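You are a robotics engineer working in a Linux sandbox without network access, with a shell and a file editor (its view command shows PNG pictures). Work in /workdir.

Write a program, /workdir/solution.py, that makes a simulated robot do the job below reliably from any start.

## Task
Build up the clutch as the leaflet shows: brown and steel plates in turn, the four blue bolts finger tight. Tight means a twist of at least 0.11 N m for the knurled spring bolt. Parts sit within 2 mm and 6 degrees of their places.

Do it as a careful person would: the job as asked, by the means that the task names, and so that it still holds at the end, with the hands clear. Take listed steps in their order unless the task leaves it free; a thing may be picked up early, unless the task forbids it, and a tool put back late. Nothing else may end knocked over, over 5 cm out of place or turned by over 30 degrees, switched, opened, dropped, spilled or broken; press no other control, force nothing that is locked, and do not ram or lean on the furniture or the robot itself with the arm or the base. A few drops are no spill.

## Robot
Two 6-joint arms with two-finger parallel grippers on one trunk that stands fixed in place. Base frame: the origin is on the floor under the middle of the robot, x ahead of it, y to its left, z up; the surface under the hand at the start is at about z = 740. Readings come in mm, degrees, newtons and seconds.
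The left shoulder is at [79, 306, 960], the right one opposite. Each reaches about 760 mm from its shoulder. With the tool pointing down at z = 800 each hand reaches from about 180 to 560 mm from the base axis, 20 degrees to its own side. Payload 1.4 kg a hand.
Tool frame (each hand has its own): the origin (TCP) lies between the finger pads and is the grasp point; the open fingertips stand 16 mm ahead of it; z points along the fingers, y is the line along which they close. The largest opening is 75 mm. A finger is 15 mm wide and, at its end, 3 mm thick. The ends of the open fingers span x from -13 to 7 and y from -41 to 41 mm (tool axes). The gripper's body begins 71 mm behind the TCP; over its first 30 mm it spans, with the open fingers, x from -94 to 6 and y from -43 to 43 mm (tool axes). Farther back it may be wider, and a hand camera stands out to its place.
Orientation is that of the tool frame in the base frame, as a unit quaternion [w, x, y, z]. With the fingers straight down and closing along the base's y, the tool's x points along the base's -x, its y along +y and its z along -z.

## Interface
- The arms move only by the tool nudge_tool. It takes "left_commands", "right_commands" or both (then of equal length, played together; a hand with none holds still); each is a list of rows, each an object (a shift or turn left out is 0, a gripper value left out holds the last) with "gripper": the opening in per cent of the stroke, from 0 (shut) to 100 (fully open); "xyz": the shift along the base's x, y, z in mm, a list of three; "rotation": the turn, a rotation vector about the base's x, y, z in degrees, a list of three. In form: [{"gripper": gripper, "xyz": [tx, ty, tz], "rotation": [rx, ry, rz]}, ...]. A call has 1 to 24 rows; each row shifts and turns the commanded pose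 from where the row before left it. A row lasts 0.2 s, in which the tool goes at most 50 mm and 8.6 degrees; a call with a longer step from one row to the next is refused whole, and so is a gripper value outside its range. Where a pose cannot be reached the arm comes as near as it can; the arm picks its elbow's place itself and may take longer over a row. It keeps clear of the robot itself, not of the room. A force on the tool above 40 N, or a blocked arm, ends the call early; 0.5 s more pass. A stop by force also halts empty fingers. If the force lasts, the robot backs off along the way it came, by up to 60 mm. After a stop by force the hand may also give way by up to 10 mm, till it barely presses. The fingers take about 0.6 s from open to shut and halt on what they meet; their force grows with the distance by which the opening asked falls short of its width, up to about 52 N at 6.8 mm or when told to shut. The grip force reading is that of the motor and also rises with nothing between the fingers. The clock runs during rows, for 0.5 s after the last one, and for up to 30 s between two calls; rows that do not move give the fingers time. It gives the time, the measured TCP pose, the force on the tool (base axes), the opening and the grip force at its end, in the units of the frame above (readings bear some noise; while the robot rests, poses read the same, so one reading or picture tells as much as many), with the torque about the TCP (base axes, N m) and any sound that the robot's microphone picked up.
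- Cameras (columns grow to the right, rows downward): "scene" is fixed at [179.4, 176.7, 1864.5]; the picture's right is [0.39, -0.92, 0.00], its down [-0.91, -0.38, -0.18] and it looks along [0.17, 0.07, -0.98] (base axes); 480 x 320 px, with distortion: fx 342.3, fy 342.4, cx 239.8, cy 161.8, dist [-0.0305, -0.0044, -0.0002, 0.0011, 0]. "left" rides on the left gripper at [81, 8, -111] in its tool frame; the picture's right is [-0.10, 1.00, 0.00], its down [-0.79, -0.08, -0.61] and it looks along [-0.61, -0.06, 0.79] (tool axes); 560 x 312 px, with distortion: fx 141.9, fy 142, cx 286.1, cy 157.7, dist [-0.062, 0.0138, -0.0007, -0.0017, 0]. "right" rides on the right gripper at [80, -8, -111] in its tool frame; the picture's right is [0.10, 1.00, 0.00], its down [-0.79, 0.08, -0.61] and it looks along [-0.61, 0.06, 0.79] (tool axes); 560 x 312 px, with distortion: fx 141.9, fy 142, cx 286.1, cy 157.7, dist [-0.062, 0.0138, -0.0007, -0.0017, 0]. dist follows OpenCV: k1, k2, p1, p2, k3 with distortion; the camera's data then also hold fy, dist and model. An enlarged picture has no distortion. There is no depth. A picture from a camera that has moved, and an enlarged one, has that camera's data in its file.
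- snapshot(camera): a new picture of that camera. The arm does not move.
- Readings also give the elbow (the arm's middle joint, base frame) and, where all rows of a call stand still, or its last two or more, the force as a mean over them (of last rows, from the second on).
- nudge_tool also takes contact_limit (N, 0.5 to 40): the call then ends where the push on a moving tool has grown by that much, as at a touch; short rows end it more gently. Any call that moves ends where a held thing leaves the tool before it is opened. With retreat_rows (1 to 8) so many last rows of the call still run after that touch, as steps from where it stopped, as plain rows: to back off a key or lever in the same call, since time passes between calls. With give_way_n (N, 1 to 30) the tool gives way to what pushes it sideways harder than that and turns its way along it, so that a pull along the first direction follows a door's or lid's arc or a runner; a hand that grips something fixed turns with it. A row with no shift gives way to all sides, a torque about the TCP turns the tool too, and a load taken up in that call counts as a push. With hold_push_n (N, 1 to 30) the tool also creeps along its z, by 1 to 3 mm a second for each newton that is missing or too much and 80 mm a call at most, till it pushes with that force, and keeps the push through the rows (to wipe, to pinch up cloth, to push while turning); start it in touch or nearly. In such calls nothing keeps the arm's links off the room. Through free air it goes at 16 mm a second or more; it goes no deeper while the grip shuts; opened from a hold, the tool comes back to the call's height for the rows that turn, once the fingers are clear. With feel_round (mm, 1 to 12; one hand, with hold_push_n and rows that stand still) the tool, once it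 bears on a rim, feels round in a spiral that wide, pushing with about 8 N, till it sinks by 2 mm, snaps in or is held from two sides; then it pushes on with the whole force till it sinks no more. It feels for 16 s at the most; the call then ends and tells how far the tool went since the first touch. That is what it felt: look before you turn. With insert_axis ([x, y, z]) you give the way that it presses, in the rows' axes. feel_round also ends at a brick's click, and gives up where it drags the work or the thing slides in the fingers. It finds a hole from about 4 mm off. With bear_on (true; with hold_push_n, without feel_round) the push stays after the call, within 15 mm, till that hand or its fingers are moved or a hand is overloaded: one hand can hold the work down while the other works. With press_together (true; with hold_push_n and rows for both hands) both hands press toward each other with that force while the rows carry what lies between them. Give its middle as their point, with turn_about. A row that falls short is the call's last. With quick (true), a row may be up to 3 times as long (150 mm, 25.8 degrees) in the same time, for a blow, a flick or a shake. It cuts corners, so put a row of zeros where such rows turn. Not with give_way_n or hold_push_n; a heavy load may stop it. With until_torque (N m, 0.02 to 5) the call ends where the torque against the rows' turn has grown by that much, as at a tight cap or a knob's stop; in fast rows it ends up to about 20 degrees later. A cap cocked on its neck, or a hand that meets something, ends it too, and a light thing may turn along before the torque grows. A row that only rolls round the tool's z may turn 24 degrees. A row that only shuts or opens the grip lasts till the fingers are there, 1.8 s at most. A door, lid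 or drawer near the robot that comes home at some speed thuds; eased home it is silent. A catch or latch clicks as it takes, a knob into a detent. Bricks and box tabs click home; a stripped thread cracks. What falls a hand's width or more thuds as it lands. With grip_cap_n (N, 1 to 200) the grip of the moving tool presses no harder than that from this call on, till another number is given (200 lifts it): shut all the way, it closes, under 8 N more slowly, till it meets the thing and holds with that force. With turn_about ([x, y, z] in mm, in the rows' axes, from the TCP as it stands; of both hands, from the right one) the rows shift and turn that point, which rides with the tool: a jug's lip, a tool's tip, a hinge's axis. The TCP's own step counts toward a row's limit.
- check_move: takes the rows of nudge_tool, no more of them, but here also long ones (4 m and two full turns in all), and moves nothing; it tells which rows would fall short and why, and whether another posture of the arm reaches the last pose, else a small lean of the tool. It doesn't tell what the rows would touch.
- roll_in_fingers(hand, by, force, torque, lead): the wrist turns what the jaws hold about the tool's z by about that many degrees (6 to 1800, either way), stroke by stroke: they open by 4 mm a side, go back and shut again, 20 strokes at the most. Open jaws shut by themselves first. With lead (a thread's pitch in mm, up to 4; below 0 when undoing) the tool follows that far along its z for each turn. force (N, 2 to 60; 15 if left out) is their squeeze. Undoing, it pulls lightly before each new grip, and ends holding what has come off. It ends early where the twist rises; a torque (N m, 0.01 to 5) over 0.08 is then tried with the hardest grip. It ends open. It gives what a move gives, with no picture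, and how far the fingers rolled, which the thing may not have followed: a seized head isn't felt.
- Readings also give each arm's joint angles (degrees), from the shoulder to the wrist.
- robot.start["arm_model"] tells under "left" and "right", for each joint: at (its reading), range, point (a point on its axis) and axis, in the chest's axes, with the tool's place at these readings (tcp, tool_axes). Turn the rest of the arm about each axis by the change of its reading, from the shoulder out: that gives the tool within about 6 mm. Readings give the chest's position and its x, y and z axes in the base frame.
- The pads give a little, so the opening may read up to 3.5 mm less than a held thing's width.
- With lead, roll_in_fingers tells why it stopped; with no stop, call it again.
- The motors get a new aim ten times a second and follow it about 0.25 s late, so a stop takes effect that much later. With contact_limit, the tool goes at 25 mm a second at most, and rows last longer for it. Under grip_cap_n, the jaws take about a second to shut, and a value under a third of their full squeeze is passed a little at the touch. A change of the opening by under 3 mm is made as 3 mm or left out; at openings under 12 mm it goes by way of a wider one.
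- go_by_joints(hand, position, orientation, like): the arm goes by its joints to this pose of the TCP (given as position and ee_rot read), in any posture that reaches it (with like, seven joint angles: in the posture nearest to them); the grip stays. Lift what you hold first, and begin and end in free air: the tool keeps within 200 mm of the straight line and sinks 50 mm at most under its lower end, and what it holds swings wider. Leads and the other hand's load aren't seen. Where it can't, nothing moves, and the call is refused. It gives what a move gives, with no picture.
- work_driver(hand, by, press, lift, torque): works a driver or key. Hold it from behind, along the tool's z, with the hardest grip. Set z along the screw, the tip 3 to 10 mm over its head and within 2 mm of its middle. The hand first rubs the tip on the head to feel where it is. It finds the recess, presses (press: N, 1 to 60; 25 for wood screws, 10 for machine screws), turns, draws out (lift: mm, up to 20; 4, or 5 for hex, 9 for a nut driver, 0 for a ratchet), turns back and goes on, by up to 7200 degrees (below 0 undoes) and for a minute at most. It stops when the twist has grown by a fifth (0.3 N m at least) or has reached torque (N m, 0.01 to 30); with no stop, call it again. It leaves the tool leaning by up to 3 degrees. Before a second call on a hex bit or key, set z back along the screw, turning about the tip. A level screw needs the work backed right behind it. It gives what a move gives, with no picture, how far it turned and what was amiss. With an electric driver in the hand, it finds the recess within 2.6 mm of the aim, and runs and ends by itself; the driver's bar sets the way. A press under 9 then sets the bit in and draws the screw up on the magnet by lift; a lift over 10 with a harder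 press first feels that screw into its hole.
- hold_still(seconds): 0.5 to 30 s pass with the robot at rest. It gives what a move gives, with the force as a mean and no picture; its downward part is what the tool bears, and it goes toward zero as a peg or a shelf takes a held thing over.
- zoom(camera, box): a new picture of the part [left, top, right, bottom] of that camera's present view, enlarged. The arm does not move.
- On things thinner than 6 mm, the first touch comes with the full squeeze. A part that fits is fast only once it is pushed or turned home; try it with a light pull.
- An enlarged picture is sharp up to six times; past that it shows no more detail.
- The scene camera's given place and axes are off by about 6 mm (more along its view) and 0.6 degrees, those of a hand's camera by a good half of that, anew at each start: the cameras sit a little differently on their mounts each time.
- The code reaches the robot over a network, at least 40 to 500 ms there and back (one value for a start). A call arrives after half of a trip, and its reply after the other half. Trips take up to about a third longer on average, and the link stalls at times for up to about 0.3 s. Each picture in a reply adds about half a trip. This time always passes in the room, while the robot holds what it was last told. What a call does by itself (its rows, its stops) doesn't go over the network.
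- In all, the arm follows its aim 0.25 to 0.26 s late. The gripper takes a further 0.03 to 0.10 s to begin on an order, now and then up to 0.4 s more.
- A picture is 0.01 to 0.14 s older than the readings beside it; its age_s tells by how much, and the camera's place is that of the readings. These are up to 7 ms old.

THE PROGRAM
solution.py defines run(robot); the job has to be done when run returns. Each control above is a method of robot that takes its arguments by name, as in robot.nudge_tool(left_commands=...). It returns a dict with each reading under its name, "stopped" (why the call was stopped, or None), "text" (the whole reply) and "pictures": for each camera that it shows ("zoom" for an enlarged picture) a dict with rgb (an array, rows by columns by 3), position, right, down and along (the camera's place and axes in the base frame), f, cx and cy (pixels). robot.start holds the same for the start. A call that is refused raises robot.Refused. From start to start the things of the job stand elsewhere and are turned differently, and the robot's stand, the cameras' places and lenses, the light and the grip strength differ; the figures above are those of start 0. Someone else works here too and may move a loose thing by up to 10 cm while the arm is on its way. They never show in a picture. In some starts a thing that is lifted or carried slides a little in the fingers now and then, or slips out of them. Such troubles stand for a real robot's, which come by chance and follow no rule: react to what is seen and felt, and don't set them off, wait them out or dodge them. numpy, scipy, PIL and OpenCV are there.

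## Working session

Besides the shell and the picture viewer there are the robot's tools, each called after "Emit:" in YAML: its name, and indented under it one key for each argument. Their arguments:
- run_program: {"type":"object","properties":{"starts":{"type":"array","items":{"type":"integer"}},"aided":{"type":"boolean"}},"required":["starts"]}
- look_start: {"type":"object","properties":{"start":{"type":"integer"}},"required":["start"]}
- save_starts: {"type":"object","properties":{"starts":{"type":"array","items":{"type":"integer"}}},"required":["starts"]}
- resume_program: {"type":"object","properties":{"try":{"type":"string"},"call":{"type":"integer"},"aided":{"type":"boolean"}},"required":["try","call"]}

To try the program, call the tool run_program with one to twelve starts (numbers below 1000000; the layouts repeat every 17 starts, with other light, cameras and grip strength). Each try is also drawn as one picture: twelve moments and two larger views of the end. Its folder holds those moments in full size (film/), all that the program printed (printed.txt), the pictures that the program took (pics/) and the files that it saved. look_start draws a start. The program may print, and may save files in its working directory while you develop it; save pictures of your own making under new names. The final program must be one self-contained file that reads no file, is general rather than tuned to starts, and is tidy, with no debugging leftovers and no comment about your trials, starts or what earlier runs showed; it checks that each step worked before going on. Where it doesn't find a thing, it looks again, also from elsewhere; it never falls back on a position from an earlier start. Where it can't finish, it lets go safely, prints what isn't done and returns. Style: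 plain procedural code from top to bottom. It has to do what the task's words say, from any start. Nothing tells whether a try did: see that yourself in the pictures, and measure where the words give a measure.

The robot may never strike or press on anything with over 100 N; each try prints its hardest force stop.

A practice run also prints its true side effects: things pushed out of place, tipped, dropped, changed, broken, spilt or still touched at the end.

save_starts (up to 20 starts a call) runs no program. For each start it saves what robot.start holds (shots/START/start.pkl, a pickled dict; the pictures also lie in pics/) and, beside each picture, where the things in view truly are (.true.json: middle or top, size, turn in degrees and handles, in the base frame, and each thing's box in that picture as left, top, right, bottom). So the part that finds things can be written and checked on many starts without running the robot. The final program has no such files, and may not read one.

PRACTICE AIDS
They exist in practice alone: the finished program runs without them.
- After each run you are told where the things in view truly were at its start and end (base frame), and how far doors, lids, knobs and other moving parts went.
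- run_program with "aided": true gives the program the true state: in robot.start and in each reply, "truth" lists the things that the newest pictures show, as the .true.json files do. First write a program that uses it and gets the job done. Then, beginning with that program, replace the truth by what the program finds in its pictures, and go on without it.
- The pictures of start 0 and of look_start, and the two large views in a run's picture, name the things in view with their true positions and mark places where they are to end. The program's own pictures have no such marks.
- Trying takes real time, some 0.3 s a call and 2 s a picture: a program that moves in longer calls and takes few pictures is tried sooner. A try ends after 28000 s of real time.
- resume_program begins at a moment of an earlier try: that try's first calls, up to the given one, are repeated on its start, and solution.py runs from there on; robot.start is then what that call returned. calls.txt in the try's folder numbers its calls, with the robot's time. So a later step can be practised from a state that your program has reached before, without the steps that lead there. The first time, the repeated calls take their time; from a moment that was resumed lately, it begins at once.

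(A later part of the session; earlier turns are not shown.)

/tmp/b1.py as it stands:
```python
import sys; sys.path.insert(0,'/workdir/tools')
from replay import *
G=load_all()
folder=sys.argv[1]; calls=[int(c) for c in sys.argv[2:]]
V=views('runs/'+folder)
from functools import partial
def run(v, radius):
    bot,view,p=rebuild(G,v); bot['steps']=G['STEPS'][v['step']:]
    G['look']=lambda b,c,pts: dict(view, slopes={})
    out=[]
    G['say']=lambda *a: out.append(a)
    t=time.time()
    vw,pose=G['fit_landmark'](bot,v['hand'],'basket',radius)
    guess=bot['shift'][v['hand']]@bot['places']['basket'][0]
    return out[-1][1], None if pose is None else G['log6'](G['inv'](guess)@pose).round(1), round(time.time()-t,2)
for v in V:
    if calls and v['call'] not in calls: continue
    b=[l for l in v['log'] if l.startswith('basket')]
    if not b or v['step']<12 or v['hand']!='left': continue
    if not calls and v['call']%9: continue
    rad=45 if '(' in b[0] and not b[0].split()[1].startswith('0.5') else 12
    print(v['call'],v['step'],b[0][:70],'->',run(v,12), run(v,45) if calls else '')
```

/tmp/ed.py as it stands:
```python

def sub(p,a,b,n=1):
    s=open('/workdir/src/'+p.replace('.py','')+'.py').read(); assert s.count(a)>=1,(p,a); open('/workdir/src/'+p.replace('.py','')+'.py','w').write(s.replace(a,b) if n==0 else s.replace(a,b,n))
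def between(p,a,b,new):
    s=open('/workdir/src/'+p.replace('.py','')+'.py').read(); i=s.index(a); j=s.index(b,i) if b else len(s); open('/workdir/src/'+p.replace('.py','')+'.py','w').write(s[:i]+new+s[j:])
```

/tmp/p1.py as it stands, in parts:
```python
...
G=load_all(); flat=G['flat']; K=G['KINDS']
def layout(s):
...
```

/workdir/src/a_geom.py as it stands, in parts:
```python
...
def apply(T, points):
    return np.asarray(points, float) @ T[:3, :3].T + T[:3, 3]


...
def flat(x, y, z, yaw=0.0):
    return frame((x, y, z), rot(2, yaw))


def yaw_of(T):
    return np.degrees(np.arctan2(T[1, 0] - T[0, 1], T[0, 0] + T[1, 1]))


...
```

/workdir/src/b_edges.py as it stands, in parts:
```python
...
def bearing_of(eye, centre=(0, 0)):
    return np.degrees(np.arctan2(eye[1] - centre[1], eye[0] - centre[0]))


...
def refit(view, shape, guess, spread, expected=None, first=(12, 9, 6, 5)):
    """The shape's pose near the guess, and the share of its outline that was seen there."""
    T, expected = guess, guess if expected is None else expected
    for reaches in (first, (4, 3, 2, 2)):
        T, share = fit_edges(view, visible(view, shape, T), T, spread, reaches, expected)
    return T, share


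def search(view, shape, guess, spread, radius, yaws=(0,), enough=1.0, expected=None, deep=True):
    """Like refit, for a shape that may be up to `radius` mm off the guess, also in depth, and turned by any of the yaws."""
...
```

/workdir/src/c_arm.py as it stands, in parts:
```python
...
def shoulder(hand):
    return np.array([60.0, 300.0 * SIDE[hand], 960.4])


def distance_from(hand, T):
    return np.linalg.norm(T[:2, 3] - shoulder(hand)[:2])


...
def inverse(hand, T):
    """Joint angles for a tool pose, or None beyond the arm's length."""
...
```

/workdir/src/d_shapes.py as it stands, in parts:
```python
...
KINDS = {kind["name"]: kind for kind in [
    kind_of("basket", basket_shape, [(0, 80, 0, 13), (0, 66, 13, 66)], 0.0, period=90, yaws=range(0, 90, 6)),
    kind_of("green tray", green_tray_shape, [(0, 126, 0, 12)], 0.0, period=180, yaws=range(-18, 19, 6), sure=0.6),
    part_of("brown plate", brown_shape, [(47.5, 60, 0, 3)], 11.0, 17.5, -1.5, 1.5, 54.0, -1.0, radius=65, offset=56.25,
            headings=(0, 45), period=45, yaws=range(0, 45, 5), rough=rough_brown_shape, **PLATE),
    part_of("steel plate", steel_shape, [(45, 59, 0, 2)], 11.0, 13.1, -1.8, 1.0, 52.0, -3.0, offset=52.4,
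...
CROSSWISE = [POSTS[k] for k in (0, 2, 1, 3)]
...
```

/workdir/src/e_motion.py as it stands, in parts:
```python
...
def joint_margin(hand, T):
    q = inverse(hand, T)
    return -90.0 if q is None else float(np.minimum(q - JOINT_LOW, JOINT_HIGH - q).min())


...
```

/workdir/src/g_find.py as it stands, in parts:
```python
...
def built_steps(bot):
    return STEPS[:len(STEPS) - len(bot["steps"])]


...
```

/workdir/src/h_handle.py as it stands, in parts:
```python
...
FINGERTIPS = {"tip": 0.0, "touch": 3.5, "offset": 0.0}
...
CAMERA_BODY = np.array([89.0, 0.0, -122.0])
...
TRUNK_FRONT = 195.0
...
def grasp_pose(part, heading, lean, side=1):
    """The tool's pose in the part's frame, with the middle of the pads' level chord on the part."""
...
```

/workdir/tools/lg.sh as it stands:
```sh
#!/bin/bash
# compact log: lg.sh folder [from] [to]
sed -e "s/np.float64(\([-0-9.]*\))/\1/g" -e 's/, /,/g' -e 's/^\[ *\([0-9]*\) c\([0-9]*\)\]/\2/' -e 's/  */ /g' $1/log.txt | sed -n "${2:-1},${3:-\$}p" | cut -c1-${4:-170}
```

```bash
cd /workdir && cat > /tmp/e3.py <<'EOF'
exec(open('/tmp/ed.py').read())
between('g_find','    tops = [(KINDS[part]','    shown = in_picture','''    pose, share = search(view, shape, guess, spread, radius, yaws, 0.75 if name == "basket" else 0.95)
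    tops = [(KINDS[part]["shape"], flat(*spot, height)) for part, spot, height in built_steps(bot) if part in ("pressure plate", "bolt")]
    if name == "basket" and tops and share < 0.7:
        start = search(view, partial(shape, tops=tops), guess, spread, radius, yaws, 0.75)[0]
        pose, share = max((pose, share), refit(view, shape, start, spread, first=(4, 3)), key=lambda fit: fit[1])
''')
EOF
python3 /tmp/e3.py; python3 /tmp/b1.py 034_start111 960 962 963 981 988 989 1007 1008 1023 1036 1037 1051 1054; python3 /tmp/b1.py 034_start104 | tail -22; tools/lg.sh runs/034_start111 940 1000 200
```

```text
960 19 basket 0.64 ([0.22, 3.53, 2.74, 1.0, 1.42, 5.58], np.float64(1.0)) -> (0.7142857142857143, array([0.2, 3.5, 2.8, 1. , 1.4, 0.6]), 0.6) (0.712280701754386, array([0.2, 3.5, 2.8, 1. , 1.4, 0.6]), 0.99)
962 19 basket 0.23 ([-3.18, -6.47, 0.51, -2.53, 3.97, -2.64], np.float64(1.0) -> (0.24609375, None, 0.63) (0.6376146788990825, array([-20.8,  18.9, -14. ,   2. ,   2.9,  -8. ]), 3.51)
963 19 basket 0.43 ([-51.55, 8.87, -17.7, -1.99, -1.51, -8.99], np.float64(0. -> (0.2862190812720848, None, 0.54) (0.7352941176470589, array([-32.5,  28.6, -32.6,   5.3,   4.5,  -5.9]), 3.37)
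981 19 basket 0.23 ([4.87, 1.1, -1.95, 0.88, -1.08, 2.24], np.float64(1.0)) -> (0.22134387351778656, None, 0.43) (0.6790123456790124, None, 3.39)
988 19 basket 0.25 ([5.18, 0.48, -11.93, -0.01, 0.5, -0.8], np.float64(1.0)) -> (0.3795918367346939, None, 0.41) (0.7935222672064778, array([10.9,  6.4, 12.9,  2.5,  0.2,  0.5]), 2.74)
989 19 basket 0.48 ([30.63, 8.21, 3.28, -1.71, -2.49, -6.08], np.float64(1.0) -> (0.3024193548387097, None, 0.4) (0.7408906882591093, array([10.9,  6.3, 12.9,  2.5,  0.2,  0.4]), 2.42)
1007 19 basket 0.23 ([8.05, 8.91, -2.09, -0.64, -1.29, -3.98], np.float64(1.0) -> (0.26, None, 0.39) (0.7302904564315352, array([ 24.3, -14.6,  19. ,  -2.2,  -4.1,  -0.2]), 2.7)
1008 19 basket 0.43 ([3.12, 0.24, -9.54, 0.05, -1.5, -6.57], np.float64(0.98)) -> (0.848605577689243, array([-0.9,  0.9, -7. ,  0. , -0.8, -0.1]), 0.41) (0.848605577689243, array([-0.9,  0.9, -7. ,  0. , -0.8, -0.1]), 2.5)
1023 19 basket 0.43 ([8.62, 10.39, 6.83, 0.54, -0.69, -5.65], np.float64(1.0)) -> (0.4645669291338583, None, 0.41) (0.7411764705882353, array([5.3, 3.5, 8.4, 1.3, 1.1, 2.9]), 3.83)
1036 19 basket 0.32 ([-11.07, -1.04, 8.55, 0.02, 0.45, -1.52], np.float64(1.0) -> (0.8145161290322581, array([4.7, 7.6, 6.5, 2.7, 1.3, 0.4]), 0.38) (0.6639676113360324, array([ 4.8,  7.6,  6.4,  2.6,  1.4, -3.3]), 2.95)
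1037 19 basket 0.52 ([4.32, 14.17, 1.84, 3.18, 3.09, 13.43], np.float64(1.0)) -> (0.7379032258064516, array([4.9, 7.6, 6.6, 2.9, 1.2, 0.1]), 0.42) (0.7379032258064516, array([4.9, 7.6, 6.6, 2.9, 1.2, 0.1]), 2.64)
1051 19 basket 0.41 ([6.96, 10.45, 6.37, -0.55, 1.09, -1.59], np.float64(1.0)) -> (0.49606299212598426, None, 0.41) (0.6745098039215687, array([ 4.3,  4.8,  7.4,  1.1,  1.3, -4.7]), 3.36)
1054 19 basket 0.27 ([17.2, 5.37, -13.56, 1.04, 0.85, -2.27], np.float64(1.0)) -> (0.23722627737226276, None, 0.51) (0.44976076555023925, None, 3.3)
594 16 basket 0.64 -> (0.6356589147286822, array([-0.6, -0.1, -0.3, -0.1,  0.1, -0.1]), 0.44) 
711 16 basket 0.77 ([0.45, 0.44, -2.52, 0.12, -0.03, -0.09], np.float64(1.0)) -> (0.7734375, array([ 0.5,  0.4, -2.5,  0.1, -0. , -0.1]), 0.03) 
747 16 basket 0.69 -> (0.6852589641434262, array([-0. ,  0.4, -0.5, -0. ,  0.1, -0. ]), 0.41) 
837 17 basket 0.92 -> (0.9222614840989399, array([-0.2,  0.3, -0. ,  0.1, -0.1,  0.1]), 0.04) 
846 17 basket 0.94 -> (0.9333333333333333, array([ 2.1, -0.9,  2. , -0.2, -0.3, -0. ]), 0.04) 
864 17 basket 0.71 -> (0.7027027027027027, array([-0.2, -0.3,  0.3, -0. , -0.1, -0. ]), 0.2) 
882 17 basket 0.68 -> (0.6868686868686869, array([-0.3,  0.3, -0.1,  0. ,  0. ,  0. ]), 0.4) 
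900 17 basket 0.67 -> (0.6756756756756757, array([-0. ,  0. , -0.4, -0. ,  0. , -0.1]), 0.5) 
918 17 basket 0.71 -> (0.7147766323024055, array([ 0.1,  0. , -0.2, -0. ,  0. ,  0. ]), 0.18) 
945 17 basket 0.72 -> (0.7152777777777778, array([ 0.3,  0. ,  0.1, -0. , -0. , -0. ]), 0.18) 
972 18 basket 0.91 ([-0.67, 0.43, -2.67, 0.18, 0.11, -0.07], np.float64(1.0)) -> (0.9094076655052264, array([-0.7,  0.4, -2.7,  0.2,  0.1, -0.1]), 0.03) 
981 18 basket 0.93 -> (0.9213483146067416, array([ 0. , -0. , -0. ,  0.1,  0.1,  0. ]), 0.03) 
990 18 basket 0.82 ([-0.37, -1.62, 3.0, 0.17, -0.35, 0.03], np.float64(1.0)) -> (0.8134920634920635, array([-0.4, -1.6,  3. ,  0.2, -0.3,  0. ]), 0.03) 
999 18 basket 0.61 -> (0.6078431372549019, array([-2.4, -1.6,  0.2, -0.3,  0.4,  0.1]), 0.42) 
1035 18 basket 0.63 -> (0.6305970149253731, array([0. , 0.5, 0.4, 0. , 0. , 0.1]), 0.4) 
1053 18 basket 0.6 -> (0.6013986013986014, array([-0.1,  0.2, -0.1, -0.1,  0. , -0. ]), 0.4) 
1080 18 basket 0.88 -> (0.8803986710963455, array([ 3.2,  0.4,  4.3, -0. , -0.5,  0. ]), 0.37) 
1116 19 basket 0.74 ([0.16, 0.37, -2.42, 0.08, 0.03, -0.07], np.float64(1.0)) -> (0.7368421052631579, array([ 0.2,  0.4, -2.4,  0.1,  0. , -0.1]), 0.15) 
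1134 19 basket 0.71 -> (0.708502024291498, array([ 0.1,  0.1,  0.1, -0. , -0. ,  0. ]), 0.14) 
1152 19 basket 0.76 -> (0.7611336032388664, array([ 0.3, -0.5, -0.4,  0.1,  0. , -0.1]), 0.03) 
1170 19 basket 0.74 -> (0.7459677419354839, array([-0.3,  0.2, -0.1,  0. , -0. , -0. ]), 0.15) 
1206 19 basket 0.72 -> (0.7206477732793523, array([ 0. , -0.1,  0. , -0. ,  0. ,  0. ]), 0.14) 
924 steer 0.0 aside [0.29,-0.42,-0.05] above 0.11 turn 0.49 pressed 0.0
925 firm 16 1 head 66.49 twist 0.08 17.7 36.6 [-4.27,0.27,-7.77] 1.12
926 firm 16 2 head 66.49 twist 0.25 17.7 36.9 [-3.3,0.65,-8.21] 1.71
928 basket 0.69 
928 bolt 0.85 [0.13,0.04,66.47]
928 steer 0.0 aside [0.34,0.22,0.01] above 1.29 turn 0.4 pressed 0.0
929 firm 17 1 head 66.39 twist 0.22 17.7 36.1 [-3.1,1.42,-7.82] 2.26
932 basket 0.97 
932 SEAT bolt 0.89 [0.11,-0.18,0.47,-0.24,0.38,0.01]
933 TRUE bolt [585.0,148.0] -82.0 []
933 DONE 19 bolt real 6214 cpu 205
933 plan left bolt [599.0,127.0,819.0] w 19.7 head -27 lean 35 40 cost 3 47
935 green tray 0.98 ([1.49,1.34,1.06,0.62,-1.54,0.25],0.66)
936 find left {'bolt': (1,[1.0,0.26])}
936 found bolt [2.3,-1.09,-0.85,-0.26,-0.35,-0.24] 0.43 1 True
936 plan left bolt [599.0,127.0,819.0] w 19.7 head -32 lean 36 40 cost 3 44
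938 part 0.9 [2.19,-1.71,0.82,0.07,0.01,-0.0]
938 steer 0.0 aside [-2.11,0.28,0.17] above 14.88 turn 0.58 pressed 0.0
940 part 0.99 [0.42,-0.87,0.16,0.04,0.01,-0.02]
940 steer 0.0 aside [-1.21,0.13,0.1] above 0.74 turn 0.47 pressed 0.0
941 grip 17.7 53.3 [0.94,-0.7,-0.72,0.25,0.37,0.11]
942 bring left bolt 5 2.38 [16.57,49.34,74.01,21.07,88.99,-2.73]
944 basket 0.99 ([5.18,0.94,-0.71,-0.29,-0.87,0.15],0.84)
945 held 0.82 [0.46,-0.22,-0.48,0.28,-0.09,-0.0] 17.7
947 basket 0.89 
947 held 0.76 [0.37,0.14,-0.23,0.16,-0.61,0.0] 17.7
947 steer 3.5 aside [-2.76,1.66,0.23] above 11.99 turn 0.78 pressed 0.0
949 basket 0.9 
949 held 0.83 [0.44,0.0,0.03,-0.18,-0.95,0.0] 17.7
949 steer 3.5 aside [-0.92,1.26,0.08] above 3.33 turn 1.02 pressed 0.0
951 basket 0.86 
951 held 0.87 [0.53,0.08,-0.01,0.1,-1.06,0.01] 17.7
951 steer 3.5 aside [-0.23,-0.04,0.02] above 3.2 turn 0.95 pressed 0.0
953 basket 0.88 
953 lower -2.5 aside [-0.1,0.07,0.01] above -1.87 turn 0.9 [-1.4,0.0,2.1]
955 basket 0.87 
955 lower -5.5 aside [0.14,0.3,-0.01] above -4.21 turn 1.02 [0.4,-0.3,2.2]
958 basket 0.91 
958 bolt 0.99 [0.15,-0.13,72.4]
958 stroke 48 56 56
960 basket 0.64 ([0.22,3.53,2.74,1.0,1.42,5.58],1.0)
960 steer 0.0 aside [-8.23,0.26,0.22] above 3.83 turn 6.47 pressed 0.0
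961 TEXT left hand out of reach,approached as far as the arm can: row 2 (row 2: the arm can't take that pose from this posture; short by 5.0 mm and 2.0 degrees)
962 basket 0.23 ([-3.18,-6.47,0.51,-2.53,3.97,-2.64],1.0)
963 basket 0.43 ([-51.55,8.87,-17.7,-1.99,-1.51,-8.99],0.5)
963 TROUBLE bolt RuntimeError the basket is lost from sight
964 LOOSE bolt [599.14,127.48,814.79] []
967 basket 0.98 ([0.48,0.73,15.26,0.14,-0.02,-0.15],1.0)
967 landmark basket [6.45,3.45,0.0,0.0,0.0,-0.15]
968 green tray 1.0 ([1.21,-0.83,14.48,0.01,0.14,-0.32],1.0)
968 landmark green tray [4.1,2.78,0.0,0.0,0.0,-0.32]
971 basket 0.76 
971 bolt 0.27 [-0.04,-0.05,63.68]
973 basket 0.92 
973 bolt 0.99 [0.06,-0.09,72.5]
973 stroke 52 60 60
975 basket 0.79 ([4.14,3.62,7.79,1.18,1.21,0.79],1.0)
975 steer 0.0 aside [-5.17,1.41,0.28] above -8.15 turn 2.02 pressed 0.0
977 basket 0.74 ([1.41,-0.9,1.63,-0.04,0.06,0.05],1.0)
977 steer 0.0 aside [-1.26,0.91,0.13] above 0.18 turn 0.37 pressed 2.1
979 basket 0.75 ([19.59,-11.65,13.97,-1.71,-3.41,-0.24],1.0)
```

```bash
cd /workdir && sed -i 's/if name == "basket" and tops and share < 0.7:/if name == "basket" and tops and share < 0.75:/' src/g_find.py && cat /tmp/p1.py | head -40; grep -h " stroke [0-9]* [0-9]* [0-9]*$" runs/034_start*/log.txt | head -60
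```

```text
# offline route planning over layouts
import sys; sys.path.insert(0,'/workdir/tools')
from replay import *
G=load_all(); flat=G['flat']; K=G['KINDS']
def layout(s):
    t=[]
    for f in glob.glob('/workdir/shots/%d/pics/*.true.json'%s):
        u=json.load(open(f)); t=t+(u['things'] if isinstance(u,dict) else u)
    t=list({(x['name'],tuple(x['centre'][:2])):x for x in t}.values())
    c=lambda w:[np.array(x['centre'][:2]) for x in t if w in x['name'] and 'tray' not in x['name']]
    P=c('pusher')[0]; u=(P-c('washer')[0])/2; v=np.array([u[1],-u[0]])/52
    W={'basket':c('basket'),'brown plate':c('brown'),'steel plate':c('steel'),'pressure plate':c('red pres'),'push rod':[P+u],'pusher':[P],'needle bearing':[P-u],'washer':[P-2*u],
       'spring':c('clutch spring'),'bolt':[P+u*(1-k)+44*v for k in range(4)],'green tray':[P-u/2+44*v]}
    if len(W['spring'])<4: W['spring'].append(P-2*u+88*v)
    yaw={'basket':[x for x in t if 'basket' in x['name']][0]['yaw']+90,'green tray':np.degrees(np.arctan2(v[1],v[0]))}
    pl={n:sorted([flat(*p,740+K[n]['rest'],yaw.get(n,0)) for p in W[n]],key=lambda T:G['distance_from']('left',T)) for n in W}
    return {'places':pl,'shift':{h:np.eye(4) for h in('left','right')},'solids':list(G['BASKET_SOLIDS']),'vacated':[],'failed grips':[],'mistaken':[],'pose':{h:flat(0,0,2000) for h in ('left','right')},'steps':list(G['STEPS'])}
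def advance(bot):
    name,spot,height=bot['steps'].pop(0); bot['vacated'].append((name,bot['places'][name].pop(0)))
    bot['solids']+=[(spot,i,o,l+height,h+height) for _,i,o,l,h in K[name]['solids']]
if __name__=='__main__':
  for s in map(int,sys.argv[1:]):
    bot=layout(s); out=[]; t0=time.time()
    while bot['steps']:
        name,spot,h=bot['steps'][0]; part=K[name]; place=bot['places'][name][0]
        things=[e for e in G['noted_parts'](bot) if e[0] in G['SMALL_PARTS']]
        far=G['distance_from']('left',place)>635+65*(name=='brown plate')
        L=[]; G['say']=lambda *a:L.append(a)
        try:
            p=G['choose_route'](bot,part,place,things,G['basket_target'](bot,part,spot),far); a=L[-1]
            out.append('%s%s%s:%d/%d/%d'%(name[:3],'R'*(a[1]=='right'),'>'*(not p['target']['guided']),a[9],a[-2],a[-1]))
        except RuntimeError as e: out.append(name[:3]+' NONE'); bot['places'][name].insert(0,place)
        advance(bot)
    print(s,'%.0fs'%(time.time()-t0),' '.join(out),flush=True)
[ 968 c675] stroke 12 68 68
[1300 c805] stroke 12 68 68
[1629 c926] stroke 12 68 68
[1964 c1053] stroke 12 68 68
[ 973 c565] stroke 52 60 60
[1239 c699] stroke 52 60 60
[1643 c846] stroke 40 60 60
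[2028 c984] stroke 44 68 68
[2392 c1104] stroke 52 56 56
[ 751 c542] stroke 12 68 68
[1056 c665] stroke 12 68 68
[1374 c791] stroke 12 68 68
[1688 c916] stroke 16 68 68
[ 749 c559] stroke 12 68 68
[1056 c687] stroke 12 68 68
[1359 c803] stroke 12 68 68
[1667 c922] stroke 12 68 68
[ 920 c732] stroke 28 68 68
[1268 c872] stroke 16 68 68
[1666 c1030] stroke 12 68 68
[1986 c1151] stroke 40 68 68
[ 783 c546] stroke 48 60 60
[1149 c694] stroke 40 64 64
[1525 c836] stroke 36 68 68
[1858 c958] stroke 48 56 56
[1885 c973] stroke 52 60 60
[1935 c1001] stroke 52 60 60
[1971 c1021] stroke 52 60 60
[2021 c1049] stroke 52 60 60
[2062 c1072] stroke 52 60 60
[ 732 c515] stroke 12 68 68
[1038 c637] stroke 12 68 68
[1351 c761] stroke 12 68 68
[1664 c883] stroke 16 68 68
[1366 c1046] stroke 56 56 56
[1755 c1207] stroke 48 56 56
[2121 c1354] stroke 44 60 60
[2466 c1488] stroke 56 52 52
[ 857 c563] stroke 48 56 56
[1253 c712] stroke 44 64 64
[1648 c854] stroke 36 64 60
[2008 c993] stroke 52 56 56
[1206 c645] stroke 56 40 36
[1711 c813] stroke 56 44 44
[2152 c954] stroke 56 52 52
[2639 c1126] stroke 56 28 28
```

```bash
cd /workdir && cat > /tmp/b2.py <<'EOF'
import sys; sys.argv=sys.argv[:1]; exec(open('/tmp/p1.py').read().split("if __name__")[0])
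globals().update({k:G[k] for k in ('bearing_of','shoulder','yaw_of','grasp_pose','FINGERTIPS','joint_margin','inverse','apply','CAMERA_BODY','TRUNK_FRONT','CROSSWISE','distance_from')})
def ps(axis,el,maxlean=57):
    toward = bearing_of(axis[:3, 3], shoulder('left')) - yaw_of(axis); options=[]
    for lean in range(12, maxlean, 4):
        ends = []
        for way in (1, -1):
            for swing in range(0, 76, 4):
                T = axis @ flat(0, 0, 80) @ grasp_pose(FINGERTIPS, toward + way * swing, lean)
                if joint_margin('left', T) < 7 or inverse('left', T)[2] < el or apply(T, CAMERA_BODY)[0] < TRUNK_FRONT:
                    break
            ends.append(swing - 4)
        options.append((sum(ends) - 1.3 * lean, lean, sum(ends)))
    return max(options)[1:]
for s in range(17):
    b=layout(s)['places']['basket'][0]
    P=sorted([b@flat(*p,0) for p in CROSSWISE],key=lambda T:-distance_from('left',T))
    print(s,[round(distance_from('left',T)) for T in P],[[ps(T,el) for el in (62,55,47)] for T in P[:2]])
EOF
python3 /tmp/b2.py; cat src/c_arm.py | sed -n 1,50p; for s in 111 104 109 116 117 118 102 105 107 112; do echo $s; grep -h -c "out of reach" runs/034_start$s/log.txt; done
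```

```text
0 [459, 458, 421, 420] [[(12, 136), (12, 136), (12, 136)], [(12, 136), (12, 136), (12, 136)]]
1 [486, 476, 450, 439] [[(20, 136), (12, 136), (12, 136)], [(12, 136), (12, 136), (12, 136)]]
2 [599, 586, 564, 550] [[(56, 96), (56, 104), (48, 104)], [(56, 104), (48, 104), (48, 112)]]
3 [496, 487, 459, 450] [[(24, 136), (16, 136), (12, 136)], [(20, 136), (12, 136), (12, 136)]]
4 [654, 646, 616, 609] [[(12, -8), (56, 64), (56, 72)], [(56, 56), (56, 72), (56, 80)]]
5 [459, 448, 423, 411] [[(12, 136), (12, 136), (12, 136)], [(12, 136), (12, 136), (12, 136)]]
6 [504, 495, 468, 457] [[(32, 136), (24, 136), (16, 136)], [(24, 136), (16, 136), (12, 136)]]
7 [542, 525, 509, 491] [[(44, 120), (44, 128), (40, 136)], [(40, 128), (36, 136), (28, 136)]]
8 [519, 505, 483, 469] [[(36, 128), (32, 136), (24, 136)], [(32, 136), (24, 136), (16, 136)]]
9 [573, 557, 538, 522] [[(52, 112), (48, 112), (48, 120)], [(52, 120), (52, 128), (44, 128)]]
10 [512, 499, 477, 463] [[(36, 136), (28, 136), (20, 136)], [(28, 136), (20, 136), (12, 136)]]
11 [477, 472, 439, 434] [[(12, 136), (12, 136), (12, 136)], [(12, 136), (12, 136), (12, 136)]]
12 [512, 489, 484, 459] [[(36, 136), (28, 136), (20, 136)], [(20, 136), (12, 136), (12, 136)]]
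13 [561, 540, 530, 508] [[(48, 112), (48, 120), (40, 120)], [(48, 128), (40, 128), (40, 136)]]
14 [607, 588, 574, 554] [[(56, 96), (56, 104), (52, 104)], [(56, 104), (56, 112), (48, 112)]]
15 [581, 570, 544, 533] [[(56, 112), (52, 112), (52, 120)], [(52, 112), (52, 120), (52, 128)]]
16 [666, 648, 633, 614] [[(12, -8), (12, -8), (56, 64)], [(56, 56), (56, 72), (56, 80)]]


# ---------------------------------------------------------------- the arm's kinematics

SIDE = {"left": 1.0, "right": -1.0}
BUILDER, HELPER = "left", "right"
OTHER = {BUILDER: HELPER, HELPER: BUILDER}
TCP = np.array([44.1, 0.0, 166.5])
FOREARM = np.hypot(245.0, 60.0)


def shoulder(hand):
    return np.array([60.0, 300.0 * SIDE[hand], 960.4])


def distance_from(hand, T):
    return np.linalg.norm(T[:2, 3] - shoulder(hand)[:2])


def forward(hand, q):
    s = SIDE[hand]
    R = rot(2, -s * q[0])
    p = shoulder(hand) + R @ [20.0, 0, 0]
    for angle, link in zip(q[1:4], ([0, 0, 264.0], [-60.0, 0, 245.0], [0, 0, 74.2])):
        R = R @ rot(1, angle)
        p = p + R @ link
    R = R @ rot(0, -s * (q[4] - 90)) @ rot(2, -s * q[5])
    return frame(p + R @ TCP, R)


def inverse(hand, T):
    """Joint angles for a tool pose, or None beyond the arm's length."""
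    s = SIDE[hand]
    wrist = T[:3, 3] - T[:3, :3] @ TCP - shoulder(hand)
    heading = np.degrees(np.arctan2(wrist[1], wrist[0]))
    R = rot(2, -heading) @ T[:3, :3]
    pitch = np.degrees(np.arctan2(R[0, 2], R[2, 2])) % 360
    swing = np.degrees(np.arcsin(np.clip(-R[1, 2], -1, 1)))
    roll = np.degrees(np.arctan2(R[1, 0], R[1, 1]))
    x, _, z = rot(2, -heading) @ wrist - rot(1, pitch) @ [0, 0, 74.2] - [20.0, 0, 0]
    cosine = (x * x + z * z - 264.0 ** 2 - FOREARM ** 2) / (2 * 264.0 * FOREARM)
    if abs(cosine) > 1:
        return None
    bend = np.arccos(cosine)
    upper = np.degrees(np.arctan2(x, z) - np.arctan2(FOREARM * np.sin(bend), 264.0 + FOREARM * np.cos(bend)))
    elbow = np.degrees(bend + np.arctan2(60.0, 245.0))
    return np.array([-s * heading, upper, elbow, pitch - upper - elbow, 90 - s * swing, -s * roll])
111
2
104
1
109
0
116
0
117
0
118
0
102
0
105
0
107
0
112
0
```

```bash
cd /workdir && grep -n "DONE" runs/034_start116/log.txt | sed -n 7,13p | cut -c1-100; cat src/a_geom.py | sed -n 1,80p
```

```text
240:[ 376 c264] DONE 7 brown plate real 664 cpu 35
300:[ 460 c331] DONE 8 push rod real 862 cpu 47
346:[ 530 c374] DONE 9 pusher real 996 cpu 58
377:[ 570 c401] DONE 10 needle bearing real 1082 cpu 63
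758:[1055 c830] DONE 11 washer real 2542 cpu 126
810:[1145 c887] DONE 12 pressure plate real 2746 cpu 132
846:[1189 c919] DONE 13 spring real 2850 cpu 138
from functools import partial

import cv2
import numpy as np
from scipy.linalg import block_diag
from scipy.spatial.transform import Rotation


# ---------------------------------------------------------------- geometry

def rot(axis, degrees):
    """Rotation matrix about the x, y or z axis (0, 1, 2)."""
    c, s = np.cos(np.radians(degrees)), np.sin(np.radians(degrees))
    i, j = (axis + 1) % 3, (axis + 2) % 3
    R = np.eye(3)
    R[i, i], R[i, j], R[j, i], R[j, j] = c, -s, s, c
    return R


def frame(position=(0, 0, 0), R=None):
    T = np.eye(4)
    T[:3, 3] = position
    if R is not None:
        T[:3, :3] = R
    return T


def inv(T):
    return frame(-T[:3, :3].T @ T[:3, 3], T[:3, :3].T)


def apply(T, points):
    return np.asarray(points, float) @ T[:3, :3].T + T[:3, 3]


def exp6(v):
    """Frame of a shift (mm) and a rotation vector (degrees)."""
    return frame(v[:3], cv2.Rodrigues(np.radians(np.asarray(v[3:], float)))[0])


def log6(T):
    return np.r_[T[:3, 3], Rotation.from_matrix(T[:3, :3]).as_rotvec(degrees=True)]


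def flat(x, y, z, yaw=0.0):
    return frame((x, y, z), rot(2, yaw))


def yaw_of(T):
    return np.degrees(np.arctan2(T[1, 0] - T[0, 1], T[0, 0] + T[1, 1]))


def tilt_of(T):
    return float(np.degrees(np.arccos(np.clip(T[2, 2], -1, 1))))


def with_tilt(T, up, tilt):
    """The pose, turned about its origin till its z makes this angle with `up`."""
    across = np.cross(up, T[:3, 2])
    turn = (tilt - np.degrees(np.arctan2(np.linalg.norm(across), up @ T[:3, 2]))) * across / max(1e-9, np.linalg.norm(across))
    return frame(T[:3, 3], exp6(np.r_[0, 0, 0, turn])[:3, :3] @ T[:3, :3])


def angle_between(A, B):
    return float(np.degrees(np.arccos(np.clip((np.sum(A[:3, :3] * B[:3, :3]) - 1) / 2, -1, 1))))


def apart(A, B):
    """The level distance between two poses."""
    return float(np.linalg.norm((A - B)[:2, 3]))


def wrap(angle, period=360.0):
    return (angle + period / 2) % period - period / 2


def polar(radius, degrees, z=0.0):
    return np.array([radius * np.cos(np.radians(degrees)), radius * np.sin(np.radians(degrees)), z])
```

```bash
cd /workdir && tools/lg.sh runs/034_start116 401 560 150 | grep -v "^[0-9]* basket 0\.[6-9]" | cut -c1-130
```

```text
421 lower -2.5 aside [0.59,0.27,-0.02] above -1.39 turn 0.15 [-0.4,0.3,1.6]
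423 lower -5.5 aside [2.61,1.61,-0.08] above -2.51 turn 0.59 [-2.6,1.1,3.8]
425 lower -8.5 aside [5.04,1.7,-0.21] above -2.46 turn 1.33 [0.5,-0.2,4.1]
427 lower -11.5 aside [7.84,1.59,-0.36] above -2.41 turn 2.24 [-2.8,0.6,5.3]
429 held 0.93 [0.29,-0.29,1.92,7.24,-6.21,-0.0] 24.0
429 steer 3.5 aside [0.45,0.81,-0.0] above 3.88 turn 0.27 pressed 0.0
431 held 0.89 [0.32,-0.32,1.92,7.35,-6.35,-0.0] 24.0
431 steer 3.5 aside [1.46,-0.23,-0.08] above 3.24 turn 0.33 pressed 0.0
433 held 0.92 [0.23,-0.28,1.92,7.39,-6.27,-0.0] 24.0
433 steer 3.5 aside [-0.91,0.86,0.07] above 3.09 turn 0.29 pressed 0.0
435 held 0.88 [0.19,-0.26,1.96,7.35,-6.29,0.0] 24.0
435 steer 3.5 aside [-0.49,0.47,0.04] above 2.99 turn 0.33 pressed 0.0
437 lower -2.5 aside [-1.24,0.41,0.07] above -0.63 turn 0.44 [-0.6,-0.3,2.5]
439 lower -5.5 aside [0.02,0.54,0.01] above -1.72 turn 0.71 [0.8,0.5,3.3]
441 lower -8.5 aside [2.97,1.62,-0.11] above -2.59 turn 1.45 [-3.0,1.7,4.3]
443 lower -11.5 aside [4.62,1.6,-0.19] above -2.57 turn 2.05 [-2.2,1.7,5.7]
445 held 0.88 [0.27,-0.29,1.92,7.34,-6.41,-0.0] 24.0
445 steer 3.5 aside [-0.39,0.89,0.04] above 5.33 turn 0.19 pressed 0.0
447 held 0.88 [0.29,-0.33,1.89,7.38,-6.44,0.0] 24.0
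447 steer 3.5 aside [0.26,-0.08,-0.01] above 4.08 turn 0.35 pressed 0.0
449 lower -2.5 aside [0.98,0.25,-0.04] above -1.61 turn 0.68 [-0.2,0.7,3.1]
451 lower -5.5 aside [2.92,1.48,-0.11] above -2.61 turn 1.3 [-2.2,1.3,3.3]
453 lower -8.5 aside [4.98,1.5,-0.21] above -2.65 turn 1.9 [-1.6,1.6,5.3]
455 lower -11.5 aside [6.89,1.41,-0.32] above -2.55 turn 2.47 [-1.9,1.7,7.2]
457 held 0.91 [0.41,-0.36,1.87,7.61,-6.58,0.0] 24.0
457 steer 3.5 aside [-0.5,-0.31,0.02] above 2.95 turn 0.53 pressed 0.0
459 lower -2.5 aside [0.87,0.15,-0.04] above -1.6 turn 0.66 [-2.0,0.4,1.9]
461 lower -5.5 aside [2.47,1.3,-0.09] above -2.62 turn 1.03 [-5.1,2.8,4.3]
463 lower -8.5 aside [4.94,1.56,-0.21] above -2.7 turn 1.55 [-2.6,1.4,4.4]
465 lower -11.5 aside [6.48,1.55,-0.29] above -2.62 turn 2.01 [-0.9,0.0,7.3]
467 held 0.88 [0.42,-0.25,1.86,7.52,-6.77,-0.0] 24.0
467 steer 3.5 aside [0.45,0.52,-0.01] above 1.75 turn 0.68 pressed 0.0
469 lower -2.5 aside [-0.73,0.66,0.05] above -1.14 turn 0.79 [-3.5,1.4,1.5]
471 lower -5.5 aside [1.97,1.09,-0.07] above -2.48 turn 1.21 [-2.1,1.3,3.0]
473 lower -8.5 aside [4.62,1.61,-0.19] above -2.65 turn 2.02 [-0.2,-0.2,4.2]
475 lower -11.5 aside [5.83,1.59,-0.26] above -2.64 turn 2.42 [-2.9,1.2,5.7]
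477 held 0.9 [0.3,-0.3,1.91,7.49,-6.68,-0.0] 24.0
477 steer 3.5 aside [-1.62,0.89,0.1] above 4.7 turn 0.38 pressed 0.0
479 held 0.89 [0.27,-0.31,1.92,7.64,-6.76,0.0] 24.0
479 steer 3.5 aside [-1.43,-0.33,0.06] above 3.25 turn 0.48 pressed 0.0
481 held 0.88 [0.29,-0.3,1.92,7.6,-6.75,-0.0] 24.0
481 steer 3.5 aside [-0.52,-0.07,0.02] above 3.96 turn 0.66 pressed 0.0
483 lower -2.5 aside [1.6,0.03,-0.08] above -1.6 turn 0.93 [0.1,-0.2,2.4]
485 lower -5.5 aside [3.85,1.28,-0.16] above -2.53 turn 1.49 [-3.2,1.3,3.4]
487 lower -8.5 aside [6.2,1.23,-0.28] above -2.44 turn 2.12 [0.0,-0.7,5.4]
489 lower -11.5 aside [8.8,1.06,-0.43] above -2.6 turn 2.8 [-3.7,3.0,7.6]
491 held 0.92 [0.3,-0.27,1.94,7.76,-6.84,-0.0] 24.0
491 steer 3.5 aside [3.55,0.09,-0.17] above 2.57 turn 0.65 pressed 0.0
493 held 0.89 [0.23,-0.26,1.95,7.66,-6.79,-0.0] 24.0
493 steer 3.5 aside [1.7,-0.85,-0.11] above 4.77 turn 0.59 pressed 0.0
495 held 0.88 [0.28,-0.26,1.92,7.72,-6.8,-0.0] 24.0
495 steer 3.5 aside [-0.18,0.35,0.02] above 4.06 turn 0.71 pressed 0.0
497 lower -2.5 aside [-0.39,0.14,0.02] above 0.17 turn 1.37 [-0.4,0.1,4.0]
499 lower -5.5 aside [0.6,0.9,-0.01] above -1.98 turn 1.62 [-0.6,0.4,3.3]
501 lower -8.5 aside [2.73,1.77,-0.09] above -2.67 turn 2.41 [0.4,-1.2,4.4]
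503 lower -11.5 aside [4.74,1.83,-0.2] above -2.7 turn 2.88 [-6.1,2.4,7.7]
505 held 0.91 [0.31,-0.3,1.92,7.92,-6.95,-0.0] 24.0
505 steer 3.5 aside [-5.32,-0.65,0.24] above 2.8 turn 0.9 pressed 0.0
507 held 0.9 [0.29,-0.27,1.91,7.7,-6.99,-0.0] 24.0
507 steer 3.5 aside [0.33,0.4,-0.01] above 3.67 turn 0.86 pressed 0.0
509 lower -2.5 aside [2.56,1.07,-0.1] above -1.64 turn 0.95 [0.2,-0.1,2.5]
511 lower -5.5 aside [5.55,1.57,-0.23] above -2.49 turn 1.56 [-2.7,1.0,4.1]
513 lower -8.5 aside [8.29,1.55,-0.38] above -2.64 turn 2.26 [-1.2,0.4,4.9]
515 lower -11.5 aside [8.77,1.4,-0.42] above -2.67 turn 2.45 [-1.7,1.3,8.2]
517 held 0.88 [0.29,-0.3,1.9,7.81,-7.01,-0.0] 24.0
517 steer 3.5 aside [5.92,0.12,-0.28] above 4.53 turn 0.99 pressed 0.0
519 held 0.91 [0.49,-0.36,1.84,7.89,-7.15,-0.0] 24.0
519 steer 3.5 aside [0.92,2.46,0.02] above 2.55 turn 1.22 pressed 0.0
521 held 0.92 [0.28,-0.28,1.93,8.05,-7.05,-0.0] 24.0
521 steer 3.5 aside [0.15,-0.06,-0.01] above 3.57 turn 0.11 pressed 0.0
523 lower -2.5 aside [-1.87,-0.66,0.07] above 0.33 turn 0.71 [-2.4,1.0,3.1]
525 lower -5.5 aside [0.35,-0.32,-0.03] above 0.22 turn 1.35 [-1.6,0.0,4.1]
527 held 0.88 [0.4,-0.29,1.89,7.96,-7.23,-0.0] 24.0
527 steer 3.5 aside [-8.19,-0.78,0.37] above 2.69 turn 0.09 pressed 0.0
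529 held 0.91 [0.34,-0.34,1.9,7.91,-7.11,0.0] 24.0
529 steer 3.5 aside [0.53,-0.44,-0.04] above 11.86 turn 0.23 pressed 0.0
531 held 0.88 [0.29,-0.26,1.92,7.94,-7.07,0.0] 24.0
531 steer 3.5 aside [-0.3,0.08,0.02] above 3.13 turn 0.17 pressed 0.0
533 lower -2.5 aside [4.95,0.09,-0.24] above 0.48 turn 0.66 [-0.8,0.5,2.9]
535 lower -5.5 aside [6.84,-0.55,-0.35] above 0.81 turn 1.38 [-2.4,0.1,5.4]
536 TROUBLE washer RuntimeError the washer doesn't go in
540 landmark basket [5.59,-1.34,0.0,0.0,0.0,0.02]
541 green tray 1.0 ([0.82,0.1,11.98,-1.03,0.82,-0.21],1.0)
541 landmark green tray [3.42,-1.09,0.0,0.0,0.0,-0.21]
541 bring left washer 20 77.84 [27.34,53.52,74.21,14.14,87.43,10.52]
545 held 0.9 [0.3,-0.22,1.95,8.68,-7.5,-0.0] 23.6
547 held 0.89 [0.18,-0.22,1.96,8.22,-7.41,0.0] 23.6
547 steer 3.5 aside [0.0,0.61,0.02] above 12.52 turn 0.71 pressed 0.0
549 held 0.93 [0.31,-0.3,1.93,8.47,-7.59,0.0] 23.6
549 steer 3.5 aside [-1.11,-0.18,0.05] above 3.21 turn 0.36 pressed 0.0
551 held 0.91 [0.41,-0.36,1.9,8.44,-7.53,0.0] 23.6
551 steer 3.5 aside [-1.23,0.95,0.09] above 3.06 turn 0.4 pressed 0.0
553 held 0.91 [0.4,-0.34,1.88,8.42,-7.63,-0.0] 23.6
553 steer 3.5 aside [0.8,0.55,-0.02] above 4.43 turn 0.46 pressed 0.0
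555 held 0.9 [0.35,-0.31,1.89,8.41,-7.61,-0.0] 23.6
555 steer 3.5 aside [0.22,0.08,-0.01] above 4.76 turn 0.59 pressed 0.0
```

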